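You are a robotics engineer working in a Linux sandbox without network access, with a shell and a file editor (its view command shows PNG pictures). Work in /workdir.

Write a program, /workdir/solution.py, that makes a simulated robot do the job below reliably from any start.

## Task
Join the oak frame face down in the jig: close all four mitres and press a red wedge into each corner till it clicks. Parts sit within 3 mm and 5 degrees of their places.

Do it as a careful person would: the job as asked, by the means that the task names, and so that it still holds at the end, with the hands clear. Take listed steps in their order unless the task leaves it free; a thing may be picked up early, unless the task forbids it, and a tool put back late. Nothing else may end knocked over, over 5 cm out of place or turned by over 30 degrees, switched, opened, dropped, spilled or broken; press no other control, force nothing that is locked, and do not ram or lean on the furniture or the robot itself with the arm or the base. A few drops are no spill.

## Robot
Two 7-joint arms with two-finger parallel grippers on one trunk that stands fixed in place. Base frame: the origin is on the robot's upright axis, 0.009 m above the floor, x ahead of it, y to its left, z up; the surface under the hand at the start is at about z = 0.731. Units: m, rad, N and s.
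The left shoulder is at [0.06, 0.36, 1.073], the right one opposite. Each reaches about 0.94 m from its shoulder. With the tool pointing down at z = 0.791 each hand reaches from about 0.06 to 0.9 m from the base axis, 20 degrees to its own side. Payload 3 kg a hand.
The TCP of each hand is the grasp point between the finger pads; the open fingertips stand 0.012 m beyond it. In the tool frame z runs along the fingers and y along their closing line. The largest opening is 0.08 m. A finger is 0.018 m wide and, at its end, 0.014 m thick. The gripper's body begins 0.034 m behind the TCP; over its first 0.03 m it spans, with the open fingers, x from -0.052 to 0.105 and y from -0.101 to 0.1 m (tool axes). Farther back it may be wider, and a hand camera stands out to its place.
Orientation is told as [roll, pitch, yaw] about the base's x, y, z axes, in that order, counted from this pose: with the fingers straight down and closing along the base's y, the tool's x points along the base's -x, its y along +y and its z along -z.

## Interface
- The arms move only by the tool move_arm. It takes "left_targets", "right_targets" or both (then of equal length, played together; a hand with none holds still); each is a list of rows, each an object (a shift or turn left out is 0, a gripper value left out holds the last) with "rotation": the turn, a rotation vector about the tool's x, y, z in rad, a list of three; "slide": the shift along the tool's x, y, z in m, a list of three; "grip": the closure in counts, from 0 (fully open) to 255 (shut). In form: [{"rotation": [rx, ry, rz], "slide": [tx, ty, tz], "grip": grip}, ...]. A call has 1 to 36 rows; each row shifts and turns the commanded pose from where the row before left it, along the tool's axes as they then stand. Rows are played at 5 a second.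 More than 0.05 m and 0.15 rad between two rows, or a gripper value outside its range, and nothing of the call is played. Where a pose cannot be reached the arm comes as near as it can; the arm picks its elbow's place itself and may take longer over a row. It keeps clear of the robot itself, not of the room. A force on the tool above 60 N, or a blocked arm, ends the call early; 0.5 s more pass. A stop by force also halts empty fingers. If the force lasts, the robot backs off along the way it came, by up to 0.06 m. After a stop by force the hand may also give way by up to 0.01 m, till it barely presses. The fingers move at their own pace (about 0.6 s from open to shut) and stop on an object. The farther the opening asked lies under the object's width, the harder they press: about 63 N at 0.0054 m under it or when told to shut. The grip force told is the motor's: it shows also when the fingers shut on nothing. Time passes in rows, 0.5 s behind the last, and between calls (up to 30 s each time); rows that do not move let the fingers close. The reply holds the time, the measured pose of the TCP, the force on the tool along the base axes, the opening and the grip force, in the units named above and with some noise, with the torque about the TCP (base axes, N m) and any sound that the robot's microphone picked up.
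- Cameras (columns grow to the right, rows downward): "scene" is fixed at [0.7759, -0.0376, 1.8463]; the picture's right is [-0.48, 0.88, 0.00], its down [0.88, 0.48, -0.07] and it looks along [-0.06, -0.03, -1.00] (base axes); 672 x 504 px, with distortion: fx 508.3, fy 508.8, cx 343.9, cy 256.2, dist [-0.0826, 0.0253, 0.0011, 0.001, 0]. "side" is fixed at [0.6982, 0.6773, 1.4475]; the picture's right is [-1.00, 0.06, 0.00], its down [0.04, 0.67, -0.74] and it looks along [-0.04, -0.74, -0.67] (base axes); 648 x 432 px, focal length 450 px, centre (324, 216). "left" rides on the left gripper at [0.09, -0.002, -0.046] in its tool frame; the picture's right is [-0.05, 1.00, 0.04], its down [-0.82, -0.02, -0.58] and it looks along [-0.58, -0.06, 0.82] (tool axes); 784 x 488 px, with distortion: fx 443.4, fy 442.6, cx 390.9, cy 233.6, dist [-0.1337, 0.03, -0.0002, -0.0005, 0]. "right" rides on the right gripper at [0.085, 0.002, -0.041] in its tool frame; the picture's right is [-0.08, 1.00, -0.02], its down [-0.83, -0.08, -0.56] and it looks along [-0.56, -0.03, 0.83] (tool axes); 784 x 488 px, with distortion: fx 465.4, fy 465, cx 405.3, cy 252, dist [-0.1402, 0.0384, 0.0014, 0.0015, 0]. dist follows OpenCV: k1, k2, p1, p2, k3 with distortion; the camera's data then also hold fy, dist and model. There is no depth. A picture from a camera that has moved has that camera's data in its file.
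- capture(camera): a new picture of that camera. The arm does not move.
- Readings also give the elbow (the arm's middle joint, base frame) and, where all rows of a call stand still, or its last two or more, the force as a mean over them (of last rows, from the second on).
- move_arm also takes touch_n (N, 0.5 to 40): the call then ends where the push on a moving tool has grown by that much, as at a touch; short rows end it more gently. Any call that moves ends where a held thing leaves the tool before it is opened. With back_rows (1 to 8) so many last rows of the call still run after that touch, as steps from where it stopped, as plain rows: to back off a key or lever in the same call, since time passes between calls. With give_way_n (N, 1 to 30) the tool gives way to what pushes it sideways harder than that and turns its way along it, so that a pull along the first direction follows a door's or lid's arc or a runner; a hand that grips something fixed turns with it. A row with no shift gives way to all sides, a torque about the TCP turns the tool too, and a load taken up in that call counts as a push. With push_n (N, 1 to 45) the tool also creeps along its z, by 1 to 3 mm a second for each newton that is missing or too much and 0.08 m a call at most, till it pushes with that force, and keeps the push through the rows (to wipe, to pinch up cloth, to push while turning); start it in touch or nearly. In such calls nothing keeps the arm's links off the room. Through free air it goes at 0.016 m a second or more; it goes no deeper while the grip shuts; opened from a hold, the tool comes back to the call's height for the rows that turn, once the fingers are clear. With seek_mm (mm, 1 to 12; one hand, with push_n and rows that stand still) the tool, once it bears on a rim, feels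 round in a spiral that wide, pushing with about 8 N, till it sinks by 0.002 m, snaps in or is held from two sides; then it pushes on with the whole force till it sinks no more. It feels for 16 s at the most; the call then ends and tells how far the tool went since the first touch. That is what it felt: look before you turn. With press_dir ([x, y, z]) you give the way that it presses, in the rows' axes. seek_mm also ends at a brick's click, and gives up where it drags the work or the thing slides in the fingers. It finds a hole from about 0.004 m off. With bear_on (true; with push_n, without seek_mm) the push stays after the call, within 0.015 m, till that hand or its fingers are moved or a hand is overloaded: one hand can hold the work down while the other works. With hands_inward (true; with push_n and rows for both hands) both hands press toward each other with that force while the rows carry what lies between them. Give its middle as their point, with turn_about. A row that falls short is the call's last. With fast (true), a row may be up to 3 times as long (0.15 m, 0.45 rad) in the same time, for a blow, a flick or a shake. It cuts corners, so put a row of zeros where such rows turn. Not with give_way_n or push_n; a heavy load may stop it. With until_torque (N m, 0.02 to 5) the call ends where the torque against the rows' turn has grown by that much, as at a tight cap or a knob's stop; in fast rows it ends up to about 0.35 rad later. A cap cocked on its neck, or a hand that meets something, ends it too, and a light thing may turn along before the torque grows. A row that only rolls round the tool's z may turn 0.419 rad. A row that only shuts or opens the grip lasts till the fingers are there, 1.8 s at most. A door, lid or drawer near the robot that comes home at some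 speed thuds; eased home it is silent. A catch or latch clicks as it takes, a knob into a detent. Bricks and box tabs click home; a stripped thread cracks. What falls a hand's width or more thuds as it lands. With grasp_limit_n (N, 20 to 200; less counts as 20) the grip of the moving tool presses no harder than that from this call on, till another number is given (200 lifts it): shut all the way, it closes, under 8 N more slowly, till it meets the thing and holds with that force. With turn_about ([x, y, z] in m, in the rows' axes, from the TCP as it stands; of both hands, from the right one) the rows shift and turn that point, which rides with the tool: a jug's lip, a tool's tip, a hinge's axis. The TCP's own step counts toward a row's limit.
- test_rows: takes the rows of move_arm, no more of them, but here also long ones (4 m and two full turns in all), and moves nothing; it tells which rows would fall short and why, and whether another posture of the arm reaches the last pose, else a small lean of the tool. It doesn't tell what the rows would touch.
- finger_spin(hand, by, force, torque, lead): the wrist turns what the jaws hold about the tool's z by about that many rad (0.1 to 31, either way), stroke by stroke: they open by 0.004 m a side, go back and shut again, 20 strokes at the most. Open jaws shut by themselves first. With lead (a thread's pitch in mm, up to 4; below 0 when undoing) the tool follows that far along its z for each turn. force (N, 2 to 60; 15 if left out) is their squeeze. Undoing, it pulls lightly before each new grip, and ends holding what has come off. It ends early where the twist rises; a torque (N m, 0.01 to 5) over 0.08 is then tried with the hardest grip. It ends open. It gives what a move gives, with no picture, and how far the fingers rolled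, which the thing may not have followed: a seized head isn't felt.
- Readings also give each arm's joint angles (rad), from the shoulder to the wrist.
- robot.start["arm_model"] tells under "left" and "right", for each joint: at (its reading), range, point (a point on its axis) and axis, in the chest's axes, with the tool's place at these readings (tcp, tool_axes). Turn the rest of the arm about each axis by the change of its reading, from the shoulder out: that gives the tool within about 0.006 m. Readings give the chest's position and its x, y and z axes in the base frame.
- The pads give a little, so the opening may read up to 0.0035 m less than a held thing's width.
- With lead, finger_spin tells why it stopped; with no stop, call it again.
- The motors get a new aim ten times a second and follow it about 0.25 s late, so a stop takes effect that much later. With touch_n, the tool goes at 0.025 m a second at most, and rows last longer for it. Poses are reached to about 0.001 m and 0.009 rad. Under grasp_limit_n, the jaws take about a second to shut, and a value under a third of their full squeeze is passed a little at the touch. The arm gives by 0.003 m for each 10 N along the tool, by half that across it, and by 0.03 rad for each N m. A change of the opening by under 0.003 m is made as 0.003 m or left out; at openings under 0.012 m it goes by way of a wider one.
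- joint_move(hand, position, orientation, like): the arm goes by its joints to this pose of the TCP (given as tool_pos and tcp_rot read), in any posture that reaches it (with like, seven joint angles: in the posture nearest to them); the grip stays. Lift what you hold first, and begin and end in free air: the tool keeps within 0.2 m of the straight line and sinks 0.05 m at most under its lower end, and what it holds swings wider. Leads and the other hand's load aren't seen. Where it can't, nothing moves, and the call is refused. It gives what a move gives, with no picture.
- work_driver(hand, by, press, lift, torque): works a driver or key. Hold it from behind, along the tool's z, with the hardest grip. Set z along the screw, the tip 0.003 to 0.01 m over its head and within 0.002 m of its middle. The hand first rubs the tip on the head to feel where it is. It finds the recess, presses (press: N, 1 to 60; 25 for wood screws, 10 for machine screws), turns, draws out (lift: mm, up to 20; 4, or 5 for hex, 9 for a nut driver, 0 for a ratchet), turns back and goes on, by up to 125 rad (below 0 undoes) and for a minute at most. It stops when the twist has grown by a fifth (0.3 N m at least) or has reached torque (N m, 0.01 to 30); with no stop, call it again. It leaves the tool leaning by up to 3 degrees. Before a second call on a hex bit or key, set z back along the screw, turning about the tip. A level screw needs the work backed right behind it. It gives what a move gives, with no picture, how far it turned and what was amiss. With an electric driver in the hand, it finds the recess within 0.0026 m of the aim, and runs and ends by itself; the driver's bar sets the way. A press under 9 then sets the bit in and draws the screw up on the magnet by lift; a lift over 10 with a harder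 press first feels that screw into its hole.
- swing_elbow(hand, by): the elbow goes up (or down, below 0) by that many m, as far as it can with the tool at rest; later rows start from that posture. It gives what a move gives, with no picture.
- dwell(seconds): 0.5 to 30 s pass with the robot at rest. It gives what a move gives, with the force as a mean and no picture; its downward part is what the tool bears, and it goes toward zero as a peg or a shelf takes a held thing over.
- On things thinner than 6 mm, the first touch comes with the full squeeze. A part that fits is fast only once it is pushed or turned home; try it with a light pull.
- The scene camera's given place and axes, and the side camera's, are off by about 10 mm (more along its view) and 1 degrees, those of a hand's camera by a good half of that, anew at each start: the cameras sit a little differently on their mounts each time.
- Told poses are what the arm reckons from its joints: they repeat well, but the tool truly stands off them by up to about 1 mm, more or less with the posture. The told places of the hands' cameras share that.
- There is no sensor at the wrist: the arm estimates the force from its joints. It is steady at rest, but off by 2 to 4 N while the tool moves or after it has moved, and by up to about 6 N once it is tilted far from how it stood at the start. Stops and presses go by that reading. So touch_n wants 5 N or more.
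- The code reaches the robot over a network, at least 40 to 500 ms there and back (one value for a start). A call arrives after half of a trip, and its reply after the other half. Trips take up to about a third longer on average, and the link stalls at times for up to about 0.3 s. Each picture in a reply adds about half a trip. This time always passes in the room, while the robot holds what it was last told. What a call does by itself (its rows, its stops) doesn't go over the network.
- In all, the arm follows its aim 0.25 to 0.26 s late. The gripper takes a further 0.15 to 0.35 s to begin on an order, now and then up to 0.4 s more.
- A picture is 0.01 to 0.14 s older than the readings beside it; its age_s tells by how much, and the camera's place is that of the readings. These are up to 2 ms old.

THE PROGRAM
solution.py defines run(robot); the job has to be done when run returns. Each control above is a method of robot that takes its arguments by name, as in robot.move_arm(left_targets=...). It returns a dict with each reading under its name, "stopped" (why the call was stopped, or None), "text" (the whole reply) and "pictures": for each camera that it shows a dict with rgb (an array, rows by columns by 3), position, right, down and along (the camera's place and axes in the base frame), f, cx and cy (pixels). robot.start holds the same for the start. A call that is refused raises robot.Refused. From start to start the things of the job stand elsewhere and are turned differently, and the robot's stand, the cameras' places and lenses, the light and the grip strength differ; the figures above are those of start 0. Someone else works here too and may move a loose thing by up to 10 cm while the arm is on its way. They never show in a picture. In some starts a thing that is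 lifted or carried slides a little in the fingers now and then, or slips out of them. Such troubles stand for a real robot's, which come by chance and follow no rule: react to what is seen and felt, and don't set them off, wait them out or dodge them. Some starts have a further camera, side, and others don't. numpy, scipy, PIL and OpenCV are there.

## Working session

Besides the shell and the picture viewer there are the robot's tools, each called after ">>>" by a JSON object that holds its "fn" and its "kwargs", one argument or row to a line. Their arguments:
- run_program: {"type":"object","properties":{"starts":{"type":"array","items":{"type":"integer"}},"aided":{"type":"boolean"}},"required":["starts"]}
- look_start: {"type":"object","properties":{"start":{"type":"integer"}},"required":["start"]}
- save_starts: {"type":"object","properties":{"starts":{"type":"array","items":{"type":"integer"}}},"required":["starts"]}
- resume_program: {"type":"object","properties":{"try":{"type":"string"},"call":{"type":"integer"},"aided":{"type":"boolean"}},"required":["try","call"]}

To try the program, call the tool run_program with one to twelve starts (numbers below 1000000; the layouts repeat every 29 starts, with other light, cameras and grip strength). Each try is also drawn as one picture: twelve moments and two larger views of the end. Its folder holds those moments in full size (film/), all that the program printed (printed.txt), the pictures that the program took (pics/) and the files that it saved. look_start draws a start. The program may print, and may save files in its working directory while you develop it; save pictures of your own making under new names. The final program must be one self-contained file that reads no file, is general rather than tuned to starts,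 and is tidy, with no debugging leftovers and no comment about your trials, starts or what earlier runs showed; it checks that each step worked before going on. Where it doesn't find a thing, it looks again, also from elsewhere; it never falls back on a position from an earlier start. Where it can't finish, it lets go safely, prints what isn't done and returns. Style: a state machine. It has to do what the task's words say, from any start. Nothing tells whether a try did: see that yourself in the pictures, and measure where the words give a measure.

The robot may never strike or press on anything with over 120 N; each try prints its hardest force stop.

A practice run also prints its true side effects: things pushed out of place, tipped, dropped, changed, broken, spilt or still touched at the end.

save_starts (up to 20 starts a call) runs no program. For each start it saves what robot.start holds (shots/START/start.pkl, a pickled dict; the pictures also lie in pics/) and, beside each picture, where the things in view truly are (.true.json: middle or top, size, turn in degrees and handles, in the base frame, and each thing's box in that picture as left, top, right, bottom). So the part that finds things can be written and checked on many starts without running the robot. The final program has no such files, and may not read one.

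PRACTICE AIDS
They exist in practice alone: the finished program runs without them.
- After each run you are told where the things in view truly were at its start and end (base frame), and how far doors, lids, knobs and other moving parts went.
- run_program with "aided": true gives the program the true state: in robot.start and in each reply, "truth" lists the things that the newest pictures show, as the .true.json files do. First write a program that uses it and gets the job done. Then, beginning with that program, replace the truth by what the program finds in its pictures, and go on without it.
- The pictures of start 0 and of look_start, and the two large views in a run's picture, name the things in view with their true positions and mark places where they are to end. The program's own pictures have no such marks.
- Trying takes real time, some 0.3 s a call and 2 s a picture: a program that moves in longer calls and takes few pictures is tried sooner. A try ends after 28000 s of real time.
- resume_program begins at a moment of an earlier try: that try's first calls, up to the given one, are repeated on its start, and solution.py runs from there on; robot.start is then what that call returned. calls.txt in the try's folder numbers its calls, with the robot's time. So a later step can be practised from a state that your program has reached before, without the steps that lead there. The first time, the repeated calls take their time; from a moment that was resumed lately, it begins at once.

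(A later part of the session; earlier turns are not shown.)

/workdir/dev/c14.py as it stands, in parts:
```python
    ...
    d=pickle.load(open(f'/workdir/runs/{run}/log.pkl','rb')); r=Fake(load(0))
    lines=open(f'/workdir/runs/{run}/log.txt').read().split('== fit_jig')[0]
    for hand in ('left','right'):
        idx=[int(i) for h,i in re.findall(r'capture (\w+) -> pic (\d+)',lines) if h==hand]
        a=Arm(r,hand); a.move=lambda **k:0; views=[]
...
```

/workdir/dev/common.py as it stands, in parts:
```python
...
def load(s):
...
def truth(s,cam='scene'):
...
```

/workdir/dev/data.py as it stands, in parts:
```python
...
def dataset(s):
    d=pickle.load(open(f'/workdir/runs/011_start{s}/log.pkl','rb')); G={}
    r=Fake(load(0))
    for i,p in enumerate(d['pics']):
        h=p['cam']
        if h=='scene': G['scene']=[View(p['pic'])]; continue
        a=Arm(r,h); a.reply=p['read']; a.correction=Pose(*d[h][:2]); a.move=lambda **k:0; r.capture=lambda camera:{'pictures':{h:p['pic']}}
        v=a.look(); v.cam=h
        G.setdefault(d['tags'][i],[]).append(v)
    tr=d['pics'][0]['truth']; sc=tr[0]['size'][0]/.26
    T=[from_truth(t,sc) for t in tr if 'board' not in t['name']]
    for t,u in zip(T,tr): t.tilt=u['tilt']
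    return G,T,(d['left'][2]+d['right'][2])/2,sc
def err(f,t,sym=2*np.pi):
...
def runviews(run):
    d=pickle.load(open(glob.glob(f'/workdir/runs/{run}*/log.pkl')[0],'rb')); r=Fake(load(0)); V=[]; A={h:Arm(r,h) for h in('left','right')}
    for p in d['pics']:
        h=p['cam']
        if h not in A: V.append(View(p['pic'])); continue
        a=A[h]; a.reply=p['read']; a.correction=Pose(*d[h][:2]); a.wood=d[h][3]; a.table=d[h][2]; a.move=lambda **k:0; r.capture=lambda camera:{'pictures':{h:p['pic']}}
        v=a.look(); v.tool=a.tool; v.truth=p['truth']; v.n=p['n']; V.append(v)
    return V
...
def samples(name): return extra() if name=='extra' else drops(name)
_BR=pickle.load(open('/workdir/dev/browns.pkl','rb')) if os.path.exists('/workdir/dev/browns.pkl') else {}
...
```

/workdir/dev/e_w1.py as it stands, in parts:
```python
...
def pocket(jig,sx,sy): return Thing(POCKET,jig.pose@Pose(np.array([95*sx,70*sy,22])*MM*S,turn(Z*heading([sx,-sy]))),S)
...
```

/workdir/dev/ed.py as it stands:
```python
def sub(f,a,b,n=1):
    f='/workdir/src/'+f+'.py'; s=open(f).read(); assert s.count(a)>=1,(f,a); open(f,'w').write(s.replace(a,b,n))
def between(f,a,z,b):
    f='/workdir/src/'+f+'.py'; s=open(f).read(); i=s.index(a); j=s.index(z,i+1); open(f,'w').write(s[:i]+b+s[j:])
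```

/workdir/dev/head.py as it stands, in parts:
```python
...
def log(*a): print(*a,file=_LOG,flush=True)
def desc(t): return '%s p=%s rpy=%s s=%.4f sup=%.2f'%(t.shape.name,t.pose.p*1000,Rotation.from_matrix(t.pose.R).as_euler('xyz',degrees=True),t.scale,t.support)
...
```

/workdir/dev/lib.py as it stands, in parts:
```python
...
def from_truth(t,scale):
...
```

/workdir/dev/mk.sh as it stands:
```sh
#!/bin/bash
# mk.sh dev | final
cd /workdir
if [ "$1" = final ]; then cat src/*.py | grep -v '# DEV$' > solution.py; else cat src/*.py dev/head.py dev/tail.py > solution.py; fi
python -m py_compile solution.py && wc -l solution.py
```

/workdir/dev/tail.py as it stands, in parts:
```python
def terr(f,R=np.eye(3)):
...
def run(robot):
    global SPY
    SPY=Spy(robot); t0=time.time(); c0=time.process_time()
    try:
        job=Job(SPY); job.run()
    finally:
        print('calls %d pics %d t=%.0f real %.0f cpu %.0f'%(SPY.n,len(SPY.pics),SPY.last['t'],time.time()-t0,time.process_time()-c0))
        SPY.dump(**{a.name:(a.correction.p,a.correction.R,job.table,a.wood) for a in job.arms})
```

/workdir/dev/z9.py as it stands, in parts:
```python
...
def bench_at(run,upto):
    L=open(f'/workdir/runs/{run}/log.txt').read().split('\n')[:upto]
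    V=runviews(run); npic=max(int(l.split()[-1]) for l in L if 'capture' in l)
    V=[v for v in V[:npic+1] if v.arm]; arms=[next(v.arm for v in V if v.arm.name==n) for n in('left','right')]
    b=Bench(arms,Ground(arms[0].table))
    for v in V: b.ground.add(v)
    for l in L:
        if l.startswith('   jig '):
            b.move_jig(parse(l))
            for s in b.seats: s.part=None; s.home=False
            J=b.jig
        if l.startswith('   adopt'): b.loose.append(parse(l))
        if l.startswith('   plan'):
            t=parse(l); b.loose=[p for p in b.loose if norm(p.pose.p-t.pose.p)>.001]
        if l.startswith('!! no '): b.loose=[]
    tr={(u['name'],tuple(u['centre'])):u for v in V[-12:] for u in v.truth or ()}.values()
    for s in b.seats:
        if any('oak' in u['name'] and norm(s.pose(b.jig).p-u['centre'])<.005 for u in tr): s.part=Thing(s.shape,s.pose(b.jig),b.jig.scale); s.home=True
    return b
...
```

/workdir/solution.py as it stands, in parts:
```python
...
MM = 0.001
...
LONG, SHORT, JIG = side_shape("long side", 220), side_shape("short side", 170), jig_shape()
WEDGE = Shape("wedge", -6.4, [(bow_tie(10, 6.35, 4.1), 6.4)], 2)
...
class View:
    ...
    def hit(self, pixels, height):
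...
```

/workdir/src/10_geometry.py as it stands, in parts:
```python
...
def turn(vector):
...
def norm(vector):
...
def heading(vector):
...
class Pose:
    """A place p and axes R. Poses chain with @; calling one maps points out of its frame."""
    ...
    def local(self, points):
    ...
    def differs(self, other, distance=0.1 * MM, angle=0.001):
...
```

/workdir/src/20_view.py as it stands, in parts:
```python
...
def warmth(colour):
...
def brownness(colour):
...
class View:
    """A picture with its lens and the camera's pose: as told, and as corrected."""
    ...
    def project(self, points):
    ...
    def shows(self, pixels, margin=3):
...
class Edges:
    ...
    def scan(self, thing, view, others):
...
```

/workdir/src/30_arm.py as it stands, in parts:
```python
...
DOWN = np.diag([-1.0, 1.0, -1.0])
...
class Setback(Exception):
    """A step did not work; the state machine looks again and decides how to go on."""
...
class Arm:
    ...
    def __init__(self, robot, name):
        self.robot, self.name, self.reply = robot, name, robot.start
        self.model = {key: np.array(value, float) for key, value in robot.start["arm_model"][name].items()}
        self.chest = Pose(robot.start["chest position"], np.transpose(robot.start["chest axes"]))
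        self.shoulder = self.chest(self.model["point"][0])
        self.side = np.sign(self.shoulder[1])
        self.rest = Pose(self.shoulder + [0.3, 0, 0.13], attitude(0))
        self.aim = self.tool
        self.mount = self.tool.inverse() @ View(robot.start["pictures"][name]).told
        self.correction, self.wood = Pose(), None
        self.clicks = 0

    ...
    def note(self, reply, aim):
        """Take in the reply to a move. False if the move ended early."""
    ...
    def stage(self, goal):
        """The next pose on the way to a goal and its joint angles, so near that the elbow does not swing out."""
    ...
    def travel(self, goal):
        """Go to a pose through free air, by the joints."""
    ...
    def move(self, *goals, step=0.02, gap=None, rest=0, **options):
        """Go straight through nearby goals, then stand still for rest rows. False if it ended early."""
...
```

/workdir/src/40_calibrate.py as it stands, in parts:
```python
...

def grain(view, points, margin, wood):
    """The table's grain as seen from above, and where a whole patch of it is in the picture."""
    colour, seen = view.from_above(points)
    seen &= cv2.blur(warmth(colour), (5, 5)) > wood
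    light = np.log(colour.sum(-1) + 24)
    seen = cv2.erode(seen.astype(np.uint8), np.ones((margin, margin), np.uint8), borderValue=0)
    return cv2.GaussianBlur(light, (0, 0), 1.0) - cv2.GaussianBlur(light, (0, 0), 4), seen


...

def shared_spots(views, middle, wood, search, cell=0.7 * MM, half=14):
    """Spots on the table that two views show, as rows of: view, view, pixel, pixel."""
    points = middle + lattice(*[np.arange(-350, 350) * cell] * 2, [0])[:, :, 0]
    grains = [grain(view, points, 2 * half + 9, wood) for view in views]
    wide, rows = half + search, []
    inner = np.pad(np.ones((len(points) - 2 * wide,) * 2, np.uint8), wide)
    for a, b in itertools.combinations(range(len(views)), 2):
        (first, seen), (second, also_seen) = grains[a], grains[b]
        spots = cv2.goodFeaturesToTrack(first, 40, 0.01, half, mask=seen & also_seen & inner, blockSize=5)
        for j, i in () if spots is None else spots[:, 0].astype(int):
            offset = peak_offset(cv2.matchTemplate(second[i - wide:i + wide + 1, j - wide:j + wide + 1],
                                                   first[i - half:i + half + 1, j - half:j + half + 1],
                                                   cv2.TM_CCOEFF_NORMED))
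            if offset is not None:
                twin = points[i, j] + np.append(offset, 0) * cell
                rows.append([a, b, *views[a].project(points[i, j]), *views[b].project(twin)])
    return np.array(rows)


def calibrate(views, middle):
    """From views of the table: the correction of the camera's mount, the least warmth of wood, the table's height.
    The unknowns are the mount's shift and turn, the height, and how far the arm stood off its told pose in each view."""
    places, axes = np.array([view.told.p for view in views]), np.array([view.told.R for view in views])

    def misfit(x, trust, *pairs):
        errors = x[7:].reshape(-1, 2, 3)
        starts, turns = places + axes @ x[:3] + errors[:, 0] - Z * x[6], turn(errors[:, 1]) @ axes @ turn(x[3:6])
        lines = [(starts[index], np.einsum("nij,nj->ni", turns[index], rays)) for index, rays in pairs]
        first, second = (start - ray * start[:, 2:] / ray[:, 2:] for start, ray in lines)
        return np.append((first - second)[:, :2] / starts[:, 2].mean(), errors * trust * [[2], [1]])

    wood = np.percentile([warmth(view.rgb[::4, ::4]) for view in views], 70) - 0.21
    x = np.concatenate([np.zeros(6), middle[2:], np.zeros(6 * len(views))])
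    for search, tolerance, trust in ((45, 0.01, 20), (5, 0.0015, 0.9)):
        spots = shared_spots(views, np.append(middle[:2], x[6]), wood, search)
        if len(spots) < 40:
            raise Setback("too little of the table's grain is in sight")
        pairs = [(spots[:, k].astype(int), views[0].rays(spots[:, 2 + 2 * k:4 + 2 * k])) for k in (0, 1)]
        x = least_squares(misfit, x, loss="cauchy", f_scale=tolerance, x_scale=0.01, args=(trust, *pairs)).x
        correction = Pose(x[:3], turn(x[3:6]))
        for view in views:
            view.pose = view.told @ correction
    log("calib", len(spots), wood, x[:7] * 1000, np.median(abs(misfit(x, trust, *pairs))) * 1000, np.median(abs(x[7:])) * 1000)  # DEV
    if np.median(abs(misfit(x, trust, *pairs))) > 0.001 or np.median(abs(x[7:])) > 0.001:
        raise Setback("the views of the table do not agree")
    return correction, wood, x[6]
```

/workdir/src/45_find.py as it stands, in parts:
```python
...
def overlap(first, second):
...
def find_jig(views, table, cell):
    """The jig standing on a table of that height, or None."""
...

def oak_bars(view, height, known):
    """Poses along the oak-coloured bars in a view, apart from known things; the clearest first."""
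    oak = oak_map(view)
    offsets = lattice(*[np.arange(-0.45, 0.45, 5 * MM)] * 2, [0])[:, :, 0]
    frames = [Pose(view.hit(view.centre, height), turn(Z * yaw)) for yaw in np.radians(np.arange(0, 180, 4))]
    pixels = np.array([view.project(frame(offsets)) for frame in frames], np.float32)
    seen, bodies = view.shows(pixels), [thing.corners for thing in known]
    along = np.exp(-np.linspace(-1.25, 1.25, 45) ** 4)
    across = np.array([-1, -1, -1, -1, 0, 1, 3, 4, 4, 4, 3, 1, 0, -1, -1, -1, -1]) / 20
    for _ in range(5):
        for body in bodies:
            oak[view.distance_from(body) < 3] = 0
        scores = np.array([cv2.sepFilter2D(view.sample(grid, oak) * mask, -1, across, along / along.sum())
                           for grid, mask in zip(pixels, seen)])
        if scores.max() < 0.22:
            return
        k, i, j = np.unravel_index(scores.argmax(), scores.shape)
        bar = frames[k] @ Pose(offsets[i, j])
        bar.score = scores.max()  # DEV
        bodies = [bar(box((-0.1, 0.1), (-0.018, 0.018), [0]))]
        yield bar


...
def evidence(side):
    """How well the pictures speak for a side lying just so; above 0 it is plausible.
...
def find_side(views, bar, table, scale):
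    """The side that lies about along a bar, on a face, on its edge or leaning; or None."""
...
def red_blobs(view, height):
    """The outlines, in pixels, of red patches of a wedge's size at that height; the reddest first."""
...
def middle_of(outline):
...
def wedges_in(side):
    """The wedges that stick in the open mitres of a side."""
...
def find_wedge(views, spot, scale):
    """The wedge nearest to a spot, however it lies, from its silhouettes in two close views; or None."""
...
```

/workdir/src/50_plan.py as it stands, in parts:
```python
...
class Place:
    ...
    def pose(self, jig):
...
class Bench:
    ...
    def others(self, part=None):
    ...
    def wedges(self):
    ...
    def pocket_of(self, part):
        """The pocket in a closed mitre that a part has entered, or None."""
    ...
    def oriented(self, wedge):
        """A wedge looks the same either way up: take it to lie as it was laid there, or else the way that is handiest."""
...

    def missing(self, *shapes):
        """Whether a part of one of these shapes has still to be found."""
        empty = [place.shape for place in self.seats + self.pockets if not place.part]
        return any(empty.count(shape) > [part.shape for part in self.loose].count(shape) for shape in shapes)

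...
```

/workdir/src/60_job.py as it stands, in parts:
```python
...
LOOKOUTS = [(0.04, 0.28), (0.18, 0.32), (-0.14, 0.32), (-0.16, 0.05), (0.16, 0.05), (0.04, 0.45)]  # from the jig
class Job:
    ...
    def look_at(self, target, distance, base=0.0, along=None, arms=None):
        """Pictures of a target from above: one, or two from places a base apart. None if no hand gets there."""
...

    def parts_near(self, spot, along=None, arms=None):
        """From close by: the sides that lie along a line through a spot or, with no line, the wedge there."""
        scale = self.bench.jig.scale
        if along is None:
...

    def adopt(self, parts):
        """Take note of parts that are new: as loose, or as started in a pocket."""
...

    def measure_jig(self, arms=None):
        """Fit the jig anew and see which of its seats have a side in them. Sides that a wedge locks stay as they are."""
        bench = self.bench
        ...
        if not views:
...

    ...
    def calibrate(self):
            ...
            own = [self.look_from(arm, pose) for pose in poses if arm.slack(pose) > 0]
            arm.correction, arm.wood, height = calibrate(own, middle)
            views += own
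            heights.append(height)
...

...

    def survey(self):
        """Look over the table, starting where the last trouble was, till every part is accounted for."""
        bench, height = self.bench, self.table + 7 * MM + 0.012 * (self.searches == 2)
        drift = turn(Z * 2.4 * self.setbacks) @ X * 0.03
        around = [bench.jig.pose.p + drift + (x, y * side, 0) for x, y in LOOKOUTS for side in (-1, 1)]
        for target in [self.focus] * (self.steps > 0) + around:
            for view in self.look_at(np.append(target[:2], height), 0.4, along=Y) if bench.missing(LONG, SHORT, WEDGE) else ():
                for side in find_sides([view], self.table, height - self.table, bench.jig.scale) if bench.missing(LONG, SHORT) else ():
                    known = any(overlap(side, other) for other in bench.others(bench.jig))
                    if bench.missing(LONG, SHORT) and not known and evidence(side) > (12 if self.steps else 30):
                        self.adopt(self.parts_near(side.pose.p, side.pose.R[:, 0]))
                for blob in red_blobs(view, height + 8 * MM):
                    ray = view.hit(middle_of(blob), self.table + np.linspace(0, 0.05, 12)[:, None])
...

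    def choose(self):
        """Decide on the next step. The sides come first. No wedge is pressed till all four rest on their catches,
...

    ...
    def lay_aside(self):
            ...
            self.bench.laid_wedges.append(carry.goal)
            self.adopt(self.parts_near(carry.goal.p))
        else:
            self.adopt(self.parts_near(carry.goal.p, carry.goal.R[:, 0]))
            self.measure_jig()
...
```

```bash
cd /workdir/dev && export OMP_NUM_THREADS=1 OPENBLAS_NUM_THREADS=1 && python - <<'E'
from ed import *
sub('45_find','''def oak_bars(view, height, known):
    """Poses along the oak-coloured bars in a view, apart from known things; the clearest first."""''','''def oak_bars(view, height, known, least=0.22):
    """Poses along the oak-coloured bars in a view that are at least so clear, apart from known things."""''')
sub('45_find','scores.max() < 0.22','scores.max() < least')
sub('30_arm','self.correction, self.wood = Pose(), None','self.correction, self.wood, self.brown = Pose(), None, None')
sub('40_calibrate','''def calibrate(views, middle):
    """From views of the table: the correction of the camera's mount, the least warmth of wood, the table's height.''','''def table_colour(views):
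    """From views of the table: the least warmth of wood, and how brown the table is."""
    colours = np.array([view.rgb[::4, ::4] for view in views])
    wood = np.percentile(warmth(colours), 70) - 0.21
    return wood, np.median(brownness(colours)[warmth(colours) > wood])


def calibrate(views, middle):
    """From views of the table: the correction of the camera's mount, and the table's height.''')
sub('40_calibrate','''    wood = np.percentile([warmth(view.rgb[::4, ::4]) for view in views], 70) - 0.21
''','')
sub('40_calibrate','return correction, wood, x[6]','return correction, x[6]')
sub('40_calibrate','len(spots), wood, x','len(spots), x')
sub('40_calibrate','x[6]), wood, search)','x[6]), search)')
sub('40_calibrate','def shared_spots(views, middle, wood, search','def shared_spots(views, middle, search')
sub('40_calibrate','2 * half + 9, wood)','2 * half + 9)')
sub('40_calibrate','def grain(view, points, margin, wood)','def grain(view, points, margin)')
sub('40_calibrate','(5, 5)) > wood','(5, 5)) > view.arm.wood')
sub('60_job','''            arm.correction, arm.wood, height = calibrate(own, middle)
''','''            arm.wood, arm.brown = table_colour(own)
            arm.correction, height = calibrate(own, middle)
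''')
between('60_job','    def parts_near(','    def measure_jig','''    def seek_wedge(self, spot):
        """Look from close by for a wedge at a spot."""
        views = self.look_at(spot, 0.17, 0.08) or self.look_at(spot, 0.26, 0.1)
        if views and (wedge := find_wedge(views, spot, self.bench.jig.scale)):
            self.bench.adopt(wedge)

    def seek_side(self, bar):
        """Look from close by for a side along a bar, and for wedges that stick in it."""
        views = self.look_at(bar.p, 0.27, 0.1, bar.R[:, 0]) or self.look_at(bar.p, 0.35, 0.1, bar.R[:, 0])
        side = views and find_side(views, bar, self.table, self.bench.jig.scale)
        log("   seek", side and (desc(side), evidence(side)))  # DEV
        if side and np.mean([view.shows(view.project(side.edges)) for view in views]) > 0.7:
            for part in (side, *wedges_in(side)):
                self.bench.adopt(part)

''')
sub('50_plan','''    def missing(self''','''    def adopt(self, part):
        """Take note of a part, if it is new: as loose, or as started in a pocket."""
        part = self.oriented(part) if part.shape is WEDGE else part
        if pocket := self.pocket_of(part):
            pocket.part = pocket.part or part
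        elif not any(overlap(part, other) for other in self.others(self.jig)):
            log("   adopt", desc(part), terr(part))  # DEV
            self.loose.append(part)

    def missing(self''')
between('60_job','    def survey(self):','    def choose(self):','''    def survey(self):
        """Look over the table, starting where the last trouble was, till every part is accounted for."""
        bench = self.bench
        drift = turn(Z * 2.4 * self.setbacks) @ X * 0.03
        around = [bench.jig.pose.p + drift + (x, y * side, 0) for x, y in LOOKOUTS for side in (-1, 1)]
        for target in [self.focus] * (self.steps > 0) + around:
            if bench.missing(LONG, SHORT, WEDGE):
                for view in self.look_at(np.append(target[:2], self.table + 7 * MM), 0.4, along=Y):
                    self.scan(view)
        return self.choose

''')
sub('60_job','''    def measure_jig(self''','''    def scan(self, view):
        """Follow up whatever in a view may be a missing part; after fruitless searches, fainter signs too."""
        bench = self.bench
        for bar in oak_bars(view, self.table + 0.018, bench.others(bench.jig), least=0.5 - 0.09 * self.searches):
            if bench.missing(LONG, SHORT):
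                side = find_side([view], bar, self.table, bench.jig.scale)
                log("   bar %.2f" % bar.score, bar.p * 1000, side and (desc(side), evidence(side)))  # DEV
                self.seek_side(side.pose if side else bar)
        for blob in red_blobs(view, self.table + 0.015):
            ray = view.hit(middle_of(blob), self.table + np.linspace(0, 0.05, 12)[:, None])
            if bench.missing(WEDGE) and all(norm(ray - wedge.pose.p).min() > 0.01 for wedge in bench.wedges()):
                self.seek_wedge(ray[4])

    def measure_jig(self''')
sub('60_job','self.adopt(self.parts_near(carry.goal.p))','self.seek_wedge(carry.goal.p)')
sub('60_job','self.adopt(self.parts_near(carry.goal.p, carry.goal.R[:, 0]))','self.seek_side(carry.goal)')
E
grep -n "parts_near\|self.adopt\|find_sides" ../src/*.py | head
cat > g16.py <<'E'
from data import *
import sys
from multiprocessing import Pool
def one(k):
    t,sc,V=D[k]; T=[u for v in V for u in v.truth if 'oak' in u['name']]+[t]; table=V[0].arm.table; out=[]
    for b in oak_bars(V[1],table+.018,[]):
        on=lambda u:(abs(np.r_[b.local(np.array(u['centre']))[:2]*1000,(np.degrees(heading(b.R[:,0]))-u['yaw']+90)%180-90])<(90,30,25)).all()
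        if not any(map(on,T)):
            a=find_side(V[1:],b,table,sc)
            if a and all(norm(a.pose.p-u['centre'])>.01 for u in T): out.append('%d G%.2f e%d v%.2f d%d %s\n'%(k,b.score,evidence(a),np.mean([v.shows(v.project(a.edges)) for v in V[1:]]),1000*min(norm(a.pose.p-u['centre']) for u in T),desc(a)))
            else: out.append('%.2f'%b.score)
    return ' '.join(out)
if __name__=='__main__':
    cv2.setNumThreads(1)
    for name in sys.argv[1:]:
        D=samples(name); print(name)
        with Pool(2) as P:
            for l in P.imap(one,range(len(D))):
                if l: print(l,end=' ',flush=True)
E
timeout 570 python g16.py drops normal
```

```text
drops
0.34 0.27 0.26 0.37 1 G0.36 e7 v0.64 d24 short side p=[ 828.3  -109.26  765.11] rpy=[ -0.06  -0.04 -91.41] s=0.9851 sup=0.42
 0.27 0.24 0.37 0.31 0.33 0.56 11 G0.26 e73 v0.57 d26 short side p=[665.01 253.01 766.78] rpy=[ -0.     0.   -61.84] s=1.0312 sup=0.61
 0.22 0.27 0.25 0.43 0.24 0.37 25 G0.25 e45 v0.16 d68 long side p=[ 748.42 -302.39  757.32] rpy=[  23.15   -5.17 -148.14] s=1.0259 sup=0.62
 0.28 0.25 normal
0.28 0.24 0.28 0.30 0.23 0.27 0.27 0.27 0.22 0.23 0.24 0.23 0.28 0.31 0.30 47 G0.28 e38 v0.17 d123 short side p=[643.04 120.74 760.26] rpy=[-28.4    0.51  -1.63] s=0.9768 sup=0.75
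 0.41 0.27 0.27 0.30 0.22 69 G0.32 e5 v0.13 d104 short side p=[918.6  111.41 764.92] rpy=[ -24.     -0.53 -100.92] s=1.0327 sup=0.43
 
```

```bash
cd /workdir/dev && export OMP_NUM_THREADS=1 OPENBLAS_NUM_THREADS=1 && cat common.py | head -30; ls ../shots | tr '\n' ' '; ls ../shots/0/pics
```

```text
import pickle, json, glob, os, numpy as np, cv2
def load(s):
    d=pickle.load(open(f'/workdir/shots/{s}/start.pkl','rb'))
    return d
def truth(s,cam='scene'):
    return json.load(open(f'/workdir/shots/{s}/pics/000_{cam}.true.json'))['things']
def save(name,rgb):
    cv2.imwrite('/workdir/view/'+name+'.png', np.ascontiguousarray(rgb[...,::-1]) if rgb.ndim==3 else rgb)
def tile(ims,cols):
    h=max(i.shape[0] for i in ims); w=max(i.shape[1] for i in ims)
    rows=(len(ims)+cols-1)//cols
    out=np.zeros((rows*h,cols*w,3),np.uint8)
    for k,i in enumerate(ims):
        if i.ndim==2: i=np.dstack([i]*3)
        out[k//cols*h:k//cols*h+i.shape[0],k%cols*w:k%cols*w+i.shape[1]]=i
    return out
0 1 10 1000 1001 1002 1003 1004 1005 11 12 13 14 15 16 17 18 19 2 20 21 22 23 24 25 26 27 28 29 3 32 35 37 4 5 500000 500001 500002 58 6 61 64 66 7 8 9 999990 999991 999992 000_left.json
000_left.png
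000_left.true.json
000_right.json
000_right.png
000_right.true.json
000_scene.json
000_scene.png
000_scene.true.json
000_side.json
000_side.png
000_side.true.json
```

```bash
cd /workdir/dev && export OMP_NUM_THREADS=1 OPENBLAS_NUM_THREADS=1 && cat > g17.py <<'E'
from data import *
import lib
from multiprocessing import Pool
def one(s):
    d=load(s); t=[u for u in truth(s) if 'jig' in u['name']][0]; out=[]
    for c in('scene','side'):
        if c in d['pictures']:
            L=[]; lib.log=lambda *a:L.append(a[1][-4:])
            t0=time.time(); j=find_jig([View(d['pictures'][c])],.74,1.5*MM)
            out.append(c[:2]+L[0]+(' %d,%.0f'%(norm((j.pose.p-t['centre'])[:2])*1000,(np.degrees(heading(j.pose.R[:,0]))-t['yaw']+90)%180-90) if j else ' NONE'))
    return '%s:'%s+' '.join(out)
cv2.setNumThreads(1)
with Pool(2) as P: print(' | '.join(P.map(one,sorted(os.listdir('../shots'),key=int))))
for run in sorted(glob.glob('../runs/025*')):
    L=open(run+'/log.txt').read(); i=L.index('== fit_jig'); import re
    k=int(re.search(r'-> pic (\d+)',L[i:]).group(1)); V=runviews(run[8:])[k:k+2]; t=[u for u in V[0].truth if 'jig' in u['name']][0]
    M=[]; lib.log=lambda *a:M.append(a[1][-4:]); j=find_jig(V,V[0].arm.table,MM); print(M,j and (err(j,from_truth(t,1),np.pi),round(j.scale-t['size'][0]/.26,3),round(j.support,2)))
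E
timeout 570 python g17.py
```

```text
0:sc0.92 18,0 si0.75 13,0 | 1:sc0.84 4,-0 si0.85 10,1 | 2:sc0.82 2,-1 si0.71 10,-1 | 3:sc0.89 26,0 si0.83 12,0 | 4:sc0.77 16,1 si0.88 16,1 | 5:sc0.90 19,-1 si0.69 23,-0 | 6:sc0.88 11,0 si0.79 14,-0 | 7:sc0.85 7,-1 si0.79 7,-0 | 8:sc0.82 15,-1 si0.84 6,-0 | 9:sc0.90 36,0 si0.85 14,1 | 10:sc0.84 10,-1 si0.90 4,-0 | 11:sc0.87 26,-1 si0.88 8,1 | 12:sc0.83 25,-1 si0.88 19,-1 | 13:sc0.83 19,1 si0.82 10,0 | 14:sc0.91 15,-1 si0.87 9,0 | 15:sc0.85 19,-0 si0.76 15,1 | 16:sc0.84 31,1 si0.74 7,-0 | 17:sc0.91 6,-0 si0.82 8,0 | 18:sc0.87 19,1 si0.85 16,-0 | 19:sc0.87 27,0 si0.93 10,1 | 20:sc0.90 9,1 si0.86 15,0 | 21:sc0.82 12,1 si0.58 4,0 | 22:sc0.83 33,0 si0.86 6,0 | 23:sc0.71 15,0 si0.62 21,1 | 24:sc0.73 2,0 si0.76 6,1 | 25:sc0.85 23,1 si0.87 10,-0 | 26:sc0.85 25,-0 si0.79 8,-0 | 27:sc0.91 15,-1 si0.82 15,0 | 28:sc0.84 23,1 si0.81 29,0 | 29:sc0.87 11,-0 si0.85 6,1 | 32:sc0.86 11,2 si0.70 16,0 | 35:sc0.90 16,-1 si0.71 1,-0 | 37:sc0.83 18,-1 si0.85 8,-1 | 58:sc0.93 13,1 si0.63 9,0 | 61:sc0.91 9,1 si0.77 18,1 | 64:sc0.87 11,-0 si0.84 14,0 | 66:sc0.81 17,-0 si0.51 14,-0 | 1000:sc0.76 17,-1 si0.77 11,-0 | 1001:sc0.80 17,0 si0.83 5,0 | 1002:sc0.83 11,1 si0.66 25,-0 | 1003:sc0.82 8,0 si0.89 11,1 | 1004:sc0.90 14,0 si0.80 5,-0 | 1005:sc0.85 27,0 si0.88 14,1 | 500000:sc0.86 26,-1 si0.80 16,0 | 500001:sc0.87 6,-1 si0.85 30,-0 | 500002:sc0.78 14,0 si0.87 14,-1 | 999990:sc0.89 17,-1 si0.85 2,-0 | 999991:sc0.75 29,-0 si0.75 23,1 | 999992:sc0.86 7,-1 si0.84 8,-0
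['0.80'] (array([-0.57, -0.03,  0.25,  0.25]), np.float64(-0.002), np.float64(0.72))
['0.76'] (array([ 0.03,  0.75, -0.04,  0.54]), np.float64(0.0), np.float64(0.78))
['0.76'] (array([-0.27,  0.23,  0.75, -0.15]), np.float64(-0.0), np.float64(0.75))
['0.81'] (array([-0.52, -0.58, -0.33, -0.37]), np.float64(-0.002), np.float64(0.66))
['0.80'] (array([-0.05, -0.08, -0.97, -0.05]), np.float64(-0.0), np.float64(0.7))
['0.72'] (array([-0.37,  0.94, -0.5 ,  0.26]), np.float64(0.0), np.float64(0.73))
['0.78'] (array([-1.04, -0.35, -1.49,  0.09]), np.float64(-0.002), np.float64(0.7))
['0.77'] (array([-0.42, -0.1 , -0.58,  0.47]), np.float64(0.002), np.float64(0.69))
['0.76'] (array([-0.64,  1.92, -2.25,  0.98]), np.float64(0.003), np.float64(0.63))
['0.76'] (array([ 0.26, -0.19,  0.63, -0.  ]), np.float64(-0.004), np.float64(0.74))
['0.82'] (array([ 0.5 , -0.6 , -0.13,  0.01]), np.float64(-0.001), np.float64(0.72))
['0.83'] (array([-0.25, -0.74, -0.37, -0.03]), np.float64(0.002), np.float64(0.81))
```

```bash
cd /workdir/dev && python - <<'E'
from ed import *
between('30_arm','    def travel(self','    def move(self','''    def travel(self, goal):
        """Go to a pose through free air: by the joints or, where that is refused, in rows."""
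        while self.aim.differs(goal):
            pose, angles = self.stage(goal)
            euler = Rotation.from_matrix(pose.R @ DOWN).as_euler("xyz")
            try:
                arrived = self.note(self.robot.joint_move(hand=self.name, position=pose.p.tolist(),
                                                          orientation=euler.tolist(), like=angles.tolist()), pose)
            except self.robot.Refused:
                log("!! refused")  # DEV
                arrived = self.move(pose)
            if not arrived:
                raise Setback(f"the {self.name} arm stopped on its way")

''')
E
sed -i 's/job.table,a.wood)/job.table,a.wood,a.brown)/' tail.py
python - <<'E'
s=open('/workdir/dev/data.py').read()
s=s.replace("a.wood=d[h][3]; a.table=d[h][2];","a.wood=d[h][3]; a.table=d[h][2]; len(d[h])>4 and _BR.update({round(float(a.wood),7):d[h][4]});")
open('/workdir/dev/data.py','w').write(s)
E
./mk.sh dev; ls ../runs | tail -3; df -h /workdir | tail -1
```

```text
1844 solution.py
027_start4
x_a
x_b
/dev/vda        252G   15G   68G  18% /
```

>>> {"fn": "run_program", "kwargs": {
  "starts": [870,873,875,876,878,883,894,898],
  "aided": true
}}

```text
start 870: the program ran to its end; ended at 1014 s after 544 calls; force stops 0; side effects: none; picture: runs/028_start870/film.png
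truly, at the start (base frame, m): frame jig middle [0.735, -0.061, 0.744], turned 152.0 degrees; long oak side middle [0.793, -0.421, 0.751], turned -169.0 degrees; short oak side middle [0.705, 0.183, 0.751], turned 0.0 degrees; long oak side middle [0.845, -0.284, 0.751], turned -21.0 degrees; short oak side middle [0.923, -0.418, 0.751], turned -89.0 degrees; red corner wedge middle [0.794, 0.203, 0.746], turned 85.0 degrees; red corner wedge middle [0.77, 0.314, 0.746], turned 126.0 degrees; red corner wedge middle [0.743, 0.107, 0.746], turned 45.0 degrees; red corner wedge middle [0.795, 0.29, 0.746], turned 104.0 degrees; short side board middle [0.747, 0.21, 0.736], turned 81.0 degrees; long side board middle [0.824, -0.349, 0.736], turned 81.0 degrees
truly, at the end (base frame, m): frame jig middle [0.735, -0.061, 0.744], turned 152.0 degrees; long oak side middle [0.765, -0.005, 0.755], turned 152.0 degrees; short oak side middle [0.812, -0.101, 0.755], turned 62.0 degrees; long oak side middle [0.706, -0.118, 0.755], turned -28.0 degrees; short oak side middle [0.658, -0.021, 0.755], turned -118.0 degrees; red corner wedge middle [0.625, -0.078, 0.759], turned -118.0 degrees; red corner wedge middle [0.784, -0.162, 0.759], turned 153.0 degrees; red corner wedge middle [0.845, -0.044, 0.759], turned 62.0 degrees; red corner wedge middle [0.686, 0.039, 0.759], turned -28.0 degrees
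start_wedge: the left arm stopped on its way
The frame is joined and all four wedges are home.
calls 544 pics 93 t=1014 real 850 cpu 105

start 873: the program ran to its end; ended at 1355 s after 731 calls; force stops 0; side effects: none; picture: runs/028_start873/film.png
truly, at the start (base frame, m): frame jig middle [0.684, 0.013, 0.754], turned 81.0 degrees; long oak side middle [0.748, 0.319, 0.76], turned 172.0 degrees; short oak side middle [0.817, -0.243, 0.76], turned 0.0 degrees; long oak side middle [0.742, 0.263, 0.76], turned -16.0 degrees; short oak side middle [0.851, -0.321, 0.76], turned 173.0 degrees; red corner wedge middle [0.713, -0.372, 0.755], turned -138.0 degrees; red corner wedge middle [0.686, -0.269, 0.755], turned 140.0 degrees; red corner wedge middle [0.664, -0.168, 0.747], turned 119.0 degrees; red corner wedge middle [0.811, -0.398, 0.747], turned 14.0 degrees; short side board middle [0.786, -0.27, 0.744], turned -79.0 degrees
truly, at the end (base frame, m): frame jig middle [0.684, 0.013, 0.754], turned 81.0 degrees; long oak side middle [0.612, 0.024, 0.767], turned -99.0 degrees; short oak side middle [0.699, 0.112, 0.767], turned 171.0 degrees; long oak side middle [0.756, 0.003, 0.767], turned 81.0 degrees; short oak side middle [0.669, -0.085, 0.767], turned -9.0 degrees; red corner wedge middle [0.594, -0.077, 0.772], turned -98.0 degrees; red corner wedge middle [0.743, -0.1, 0.772], turned -10.0 degrees; red corner wedge middle [0.624, 0.127, 0.772], turned -9.0 degrees; red corner wedge middle [0.774, 0.104, 0.772], turned 82.0 degrees
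press_wedge: a wedge did not click
The frame is joined and all four wedges are home.
calls 731 pics 119 t=1355 real 1097 cpu 106

start 875: the program ran to its end; ended at 639 s after 445 calls; force stops 0; side effects: none; picture: runs/028_start875/film.png
truly, at the start (base frame, m): frame jig middle [0.614, -0.003, 0.745], turned -83.0 degrees; long oak side middle [0.633, -0.281, 0.753], turned -171.0 degrees; short oak side middle [0.653, 0.298, 0.753], turned -166.0 degrees; long oak side middle [0.678, 0.221, 0.753], turned 4.0 degrees; short oak side middle [0.76, -0.412, 0.75], turned -43.0 degrees; red corner wedge middle [0.577, 0.359, 0.749], turned -107.0 degrees; red corner wedge middle [0.717, 0.374, 0.749], turned -166.0 degrees; red corner wedge middle [0.587, 0.239, 0.749], turned -28.0 degrees; red corner wedge middle [0.623, 0.351, 0.749], turned 134.0 degrees; short side board middle [0.644, 0.272, 0.738], turned -87.0 degrees; long side board middle [0.685, -0.292, 0.738], turned -58.0 degrees
truly, at the end (base frame, m): frame jig middle [0.616, -0.003, 0.745], turned -83.0 degrees; long oak side middle [0.681, 0.005, 0.757], turned 97.0 degrees; short oak side middle [0.626, -0.092, 0.757], turned 7.0 degrees; long oak side middle [0.551, -0.011, 0.757], turned -83.0 degrees; short oak side middle [0.605, 0.086, 0.757], turned -173.0 degrees; red corner wedge middle [0.694, -0.087, 0.762], turned -173.0 degrees; red corner wedge middle [0.537, 0.081, 0.762], turned -174.0 degrees; red corner wedge middle [0.672, 0.097, 0.762], turned 96.0 degrees; red corner wedge middle [0.559, -0.103, 0.762], turned 96.0 degrees
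The frame is joined and all four wedges are home.
calls 445 pics 79 t=639 real 634 cpu 74

start 876: the program ran to its end; ended at 1355 s after 823 calls; force stops 1, the hardest at 60 N; side effects: none; picture: runs/028_start876/film.png
truly, at the start (base frame, m): frame jig middle [0.587, -0.147, 0.756], turned 76.0 degrees; long oak side middle [0.738, 0.17, 0.764], turned 158.0 degrees; short oak side middle [0.647, 0.067, 0.764], turned 175.0 degrees; long oak side middle [0.586, -0.345, 0.764], turned -6.0 degrees; short oak side middle [0.708, 0.121, 0.764], turned -13.0 degrees; red corner wedge middle [0.692, -0.005, 0.759], turned -132.0 degrees; red corner wedge middle [0.62, 0.205, 0.759], turned -31.0 degrees; red corner wedge middle [0.548, 0.057, 0.759], turned 75.0 degrees; red corner wedge middle [0.54, -0.553, 0.753], turned -11.0 degrees; short side board middle [0.684, 0.101, 0.748], turned 72.0 degrees; long side board middle [0.606, -0.442, 0.748], turned 88.0 degrees
truly, at the end (base frame, m): frame jig middle [0.59, -0.146, 0.756], turned 76.0 degrees; long oak side middle [0.525, -0.13, 0.768], turned -104.0 degrees; short oak side middle [0.613, -0.058, 0.768], turned 166.0 degrees; long oak side middle [0.654, -0.163, 0.768], turned 76.0 degrees; short oak side middle [0.567, -0.235, 0.768], turned -14.0 degrees; red corner wedge middle [0.499, -0.22, 0.772], turned -104.0 degrees; red corner wedge middle [0.546, -0.038, 0.772], turned -14.0 degrees; red corner wedge middle [0.634, -0.255, 0.772], turned 166.0 degrees; red corner wedge middle [0.681, -0.072, 0.772], turned 76.0 degrees
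lay_side: the right hand could not rise
press_wedge: a wedge did not click
choose: no long side is in sight and within reach
The frame is joined and all four wedges are home.
calls 823 pics 144 t=1355 real 1447 cpu 394

start 878: the program ran to its end; ended at 1297 s after 817 calls; force stops 0; side effects: none; picture: runs/028_start878/film.png
truly, at the start (base frame, m): frame jig middle [0.755, -0.104, 0.758], turned -82.0 degrees; long oak side middle [0.776, -0.406, 0.765], turned -158.0 degrees; short oak side middle [0.745, 0.154, 0.765], turned 12.0 degrees; long oak side middle [0.743, 0.083, 0.765], turned 10.0 degrees; short oak side middle [0.724, 0.221, 0.765], turned 31.0 degrees; red corner wedge middle [0.837, -0.258, 0.752], turned -76.0 degrees; red corner wedge middle [0.849, 0.208, 0.761], turned -139.0 degrees; red corner wedge middle [0.833, -0.488, 0.755], turned 23.0 degrees; red corner wedge middle [0.772, 0.284, 0.761], turned -155.0 degrees; short side board middle [0.764, 0.196, 0.75], turned 111.0 degrees; long side board middle [0.796, -0.369, 0.75], turned 84.0 degrees
truly, at the end (base frame, m): frame jig middle [0.755, -0.104, 0.758], turned -82.0 degrees; long oak side middle [0.82, -0.095, 0.77], turned 98.0 degrees; short oak side middle [0.767, -0.193, 0.77], turned 8.0 degrees; long oak side middle [0.69, -0.113, 0.77], turned -82.0 degrees; short oak side middle [0.743, -0.014, 0.77], turned -172.0 degrees; red corner wedge middle [0.836, -0.187, 0.775], turned -173.0 degrees; red corner wedge middle [0.7, -0.205, 0.775], turned -82.0 degrees; red corner wedge middle [0.811, -0.002, 0.775], turned 98.0 degrees; red corner wedge middle [0.675, -0.02, 0.775], turned -172.0 degrees
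press_wedge: a wedge did not click
pick: the fingers missed the wedge
The frame is joined and all four wedges are home.
calls 817 pics 136 t=1297 real 1060 cpu 111

start 883: the program ran to its end; ended at 829 s after 512 calls; force stops 0; side effects: none; picture: runs/028_start883/film.png
truly, at the start (base frame, m): frame jig middle [0.752, -0.185, 0.762], turned -174.0 degrees; long oak side middle [0.758, -0.493, 0.768], turned -157.0 degrees; short oak side middle [0.666, 0.061, 0.769], turned -11.0 degrees; long oak side middle [0.764, -0.383, 0.768], turned 180.0 degrees; short oak side middle [0.682, 0.16, 0.769], turned 152.0 degrees; red corner wedge middle [0.608, 0.02, 0.764], turned 149.0 degrees; red corner wedge middle [0.681, 0.205, 0.764], turned 107.0 degrees; red corner wedge middle [0.801, 0.16, 0.764], turned 172.0 degrees; red corner wedge middle [0.666, 0.007, 0.764], turned -143.0 degrees; long side board middle [0.73, -0.475, 0.752], turned 93.0 degrees; short side board middle [0.703, 0.099, 0.753], turned 82.0 degrees
truly, at the end (base frame, m): frame jig middle [0.752, -0.185, 0.762], turned -174.0 degrees; long oak side middle [0.76, -0.256, 0.774], turned 6.0 degrees; short oak side middle [0.655, -0.195, 0.774], turned -84.0 degrees; long oak side middle [0.745, -0.113, 0.774], turned -174.0 degrees; short oak side middle [0.85, -0.174, 0.774], turned 96.0 degrees; red corner wedge middle [0.861, -0.248, 0.779], turned 7.0 degrees; red corner wedge middle [0.845, -0.099, 0.779], turned 97.0 degrees; red corner wedge middle [0.66, -0.27, 0.779], turned 97.0 degrees; red corner wedge middle [0.644, -0.121, 0.779], turned 6.0 degrees
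lay_side: the right arm stopped on its way
The frame is joined and all four wedges are home.
calls 512 pics 93 t=829 real 718 cpu 92

start 894: the program ran to its end; ended at 1105 s after 764 calls; force stops 0; side effects: none; picture: runs/028_start894/film.png
truly, at the start (base frame, m): frame jig middle [0.622, -0.203, 0.752], turned -167.0 degrees; long oak side middle [0.858, 0.165, 0.757], turned -171.0 degrees; short oak side middle [0.599, 0.077, 0.76], turned 178.0 degrees; long oak side middle [0.69, -0.448, 0.759], turned -11.0 degrees; short oak side middle [0.632, 0.164, 0.76], turned 176.0 degrees; red corner wedge middle [0.654, -0.598, 0.746], turned 26.0 degrees; red corner wedge middle [0.672, 0.205, 0.755], turned -78.0 degrees; red corner wedge middle [0.737, 0.084, 0.755], turned 27.0 degrees; red corner wedge middle [0.628, 0.223, 0.755], turned -77.0 degrees; short side board middle [0.664, 0.106, 0.744], turned 67.0 degrees
truly, at the end (base frame, m): frame jig middle [0.622, -0.203, 0.752], turned -167.0 degrees; long oak side middle [0.637, -0.267, 0.764], turned 13.0 degrees; short oak side middle [0.535, -0.223, 0.764], turned -77.0 degrees; long oak side middle [0.608, -0.14, 0.764], turned -167.0 degrees; short oak side middle [0.71, -0.183, 0.764], turned 103.0 degrees; red corner wedge middle [0.517, -0.158, 0.768], turned 13.0 degrees; red corner wedge middle [0.728, -0.249, 0.768], turned 13.0 degrees; red corner wedge middle [0.548, -0.29, 0.768], turned 103.0 degrees; red corner wedge middle [0.697, -0.116, 0.768], turned -77.0 degrees
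start_wedge: the right hand could not rise
start_wedge: the wedge does not go into its pocket
start_wedge: the right arm stopped on its way
start_wedge: the right arm stopped on its way
The frame is joined and all four wedges are home.
calls 764 pics 133 t=1105 real 973 cpu 105

start 898: the program ran to its end; ended at 787 s after 471 calls; force stops 0; side effects: none; picture: runs/028_start898/film.png
truly, at the start (base frame, m): frame jig middle [0.774, -0.084, 0.757], turned -85.0 degrees; long oak side middle [0.877, -0.399, 0.764], turned -36.0 degrees; short oak side middle [0.807, -0.312, 0.764], turned -171.0 degrees; long oak side middle [0.814, 0.106, 0.763], turned -2.0 degrees; short oak side middle [0.842, 0.251, 0.764], turned -7.0 degrees; red corner wedge middle [0.697, -0.42, 0.76], turned -134.0 degrees; red corner wedge middle [0.748, -0.361, 0.76], turned 166.0 degrees; red corner wedge middle [0.759, -0.454, 0.76], turned -41.0 degrees; red corner wedge middle [0.677, -0.289, 0.76], turned 51.0 degrees; short side board middle [0.786, -0.382, 0.749], turned -97.0 degrees; long side board middle [0.825, 0.214, 0.748], turned -106.0 degrees
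truly, at the end (base frame, m): frame jig middle [0.774, -0.084, 0.757], turned -85.0 degrees; long oak side middle [0.705, -0.09, 0.77], turned -85.0 degrees; short oak side middle [0.766, 0.01, 0.77], turned -175.0 degrees; long oak side middle [0.843, -0.078, 0.77], turned 95.0 degrees; short oak side middle [0.782, -0.179, 0.77], turned 5.0 degrees; red corner wedge middle [0.854, -0.176, 0.774], turned 5.0 degrees; red corner wedge middle [0.693, 0.007, 0.774], turned 5.0 degrees; red corner wedge middle [0.71, -0.188, 0.774], turned 95.0 degrees; red corner wedge middle [0.837, 0.02, 0.774], turned -85.0 degrees
The frame is joined and all four wedges are home.
calls 471 pics 77 t=787 real 690 cpu 83
```

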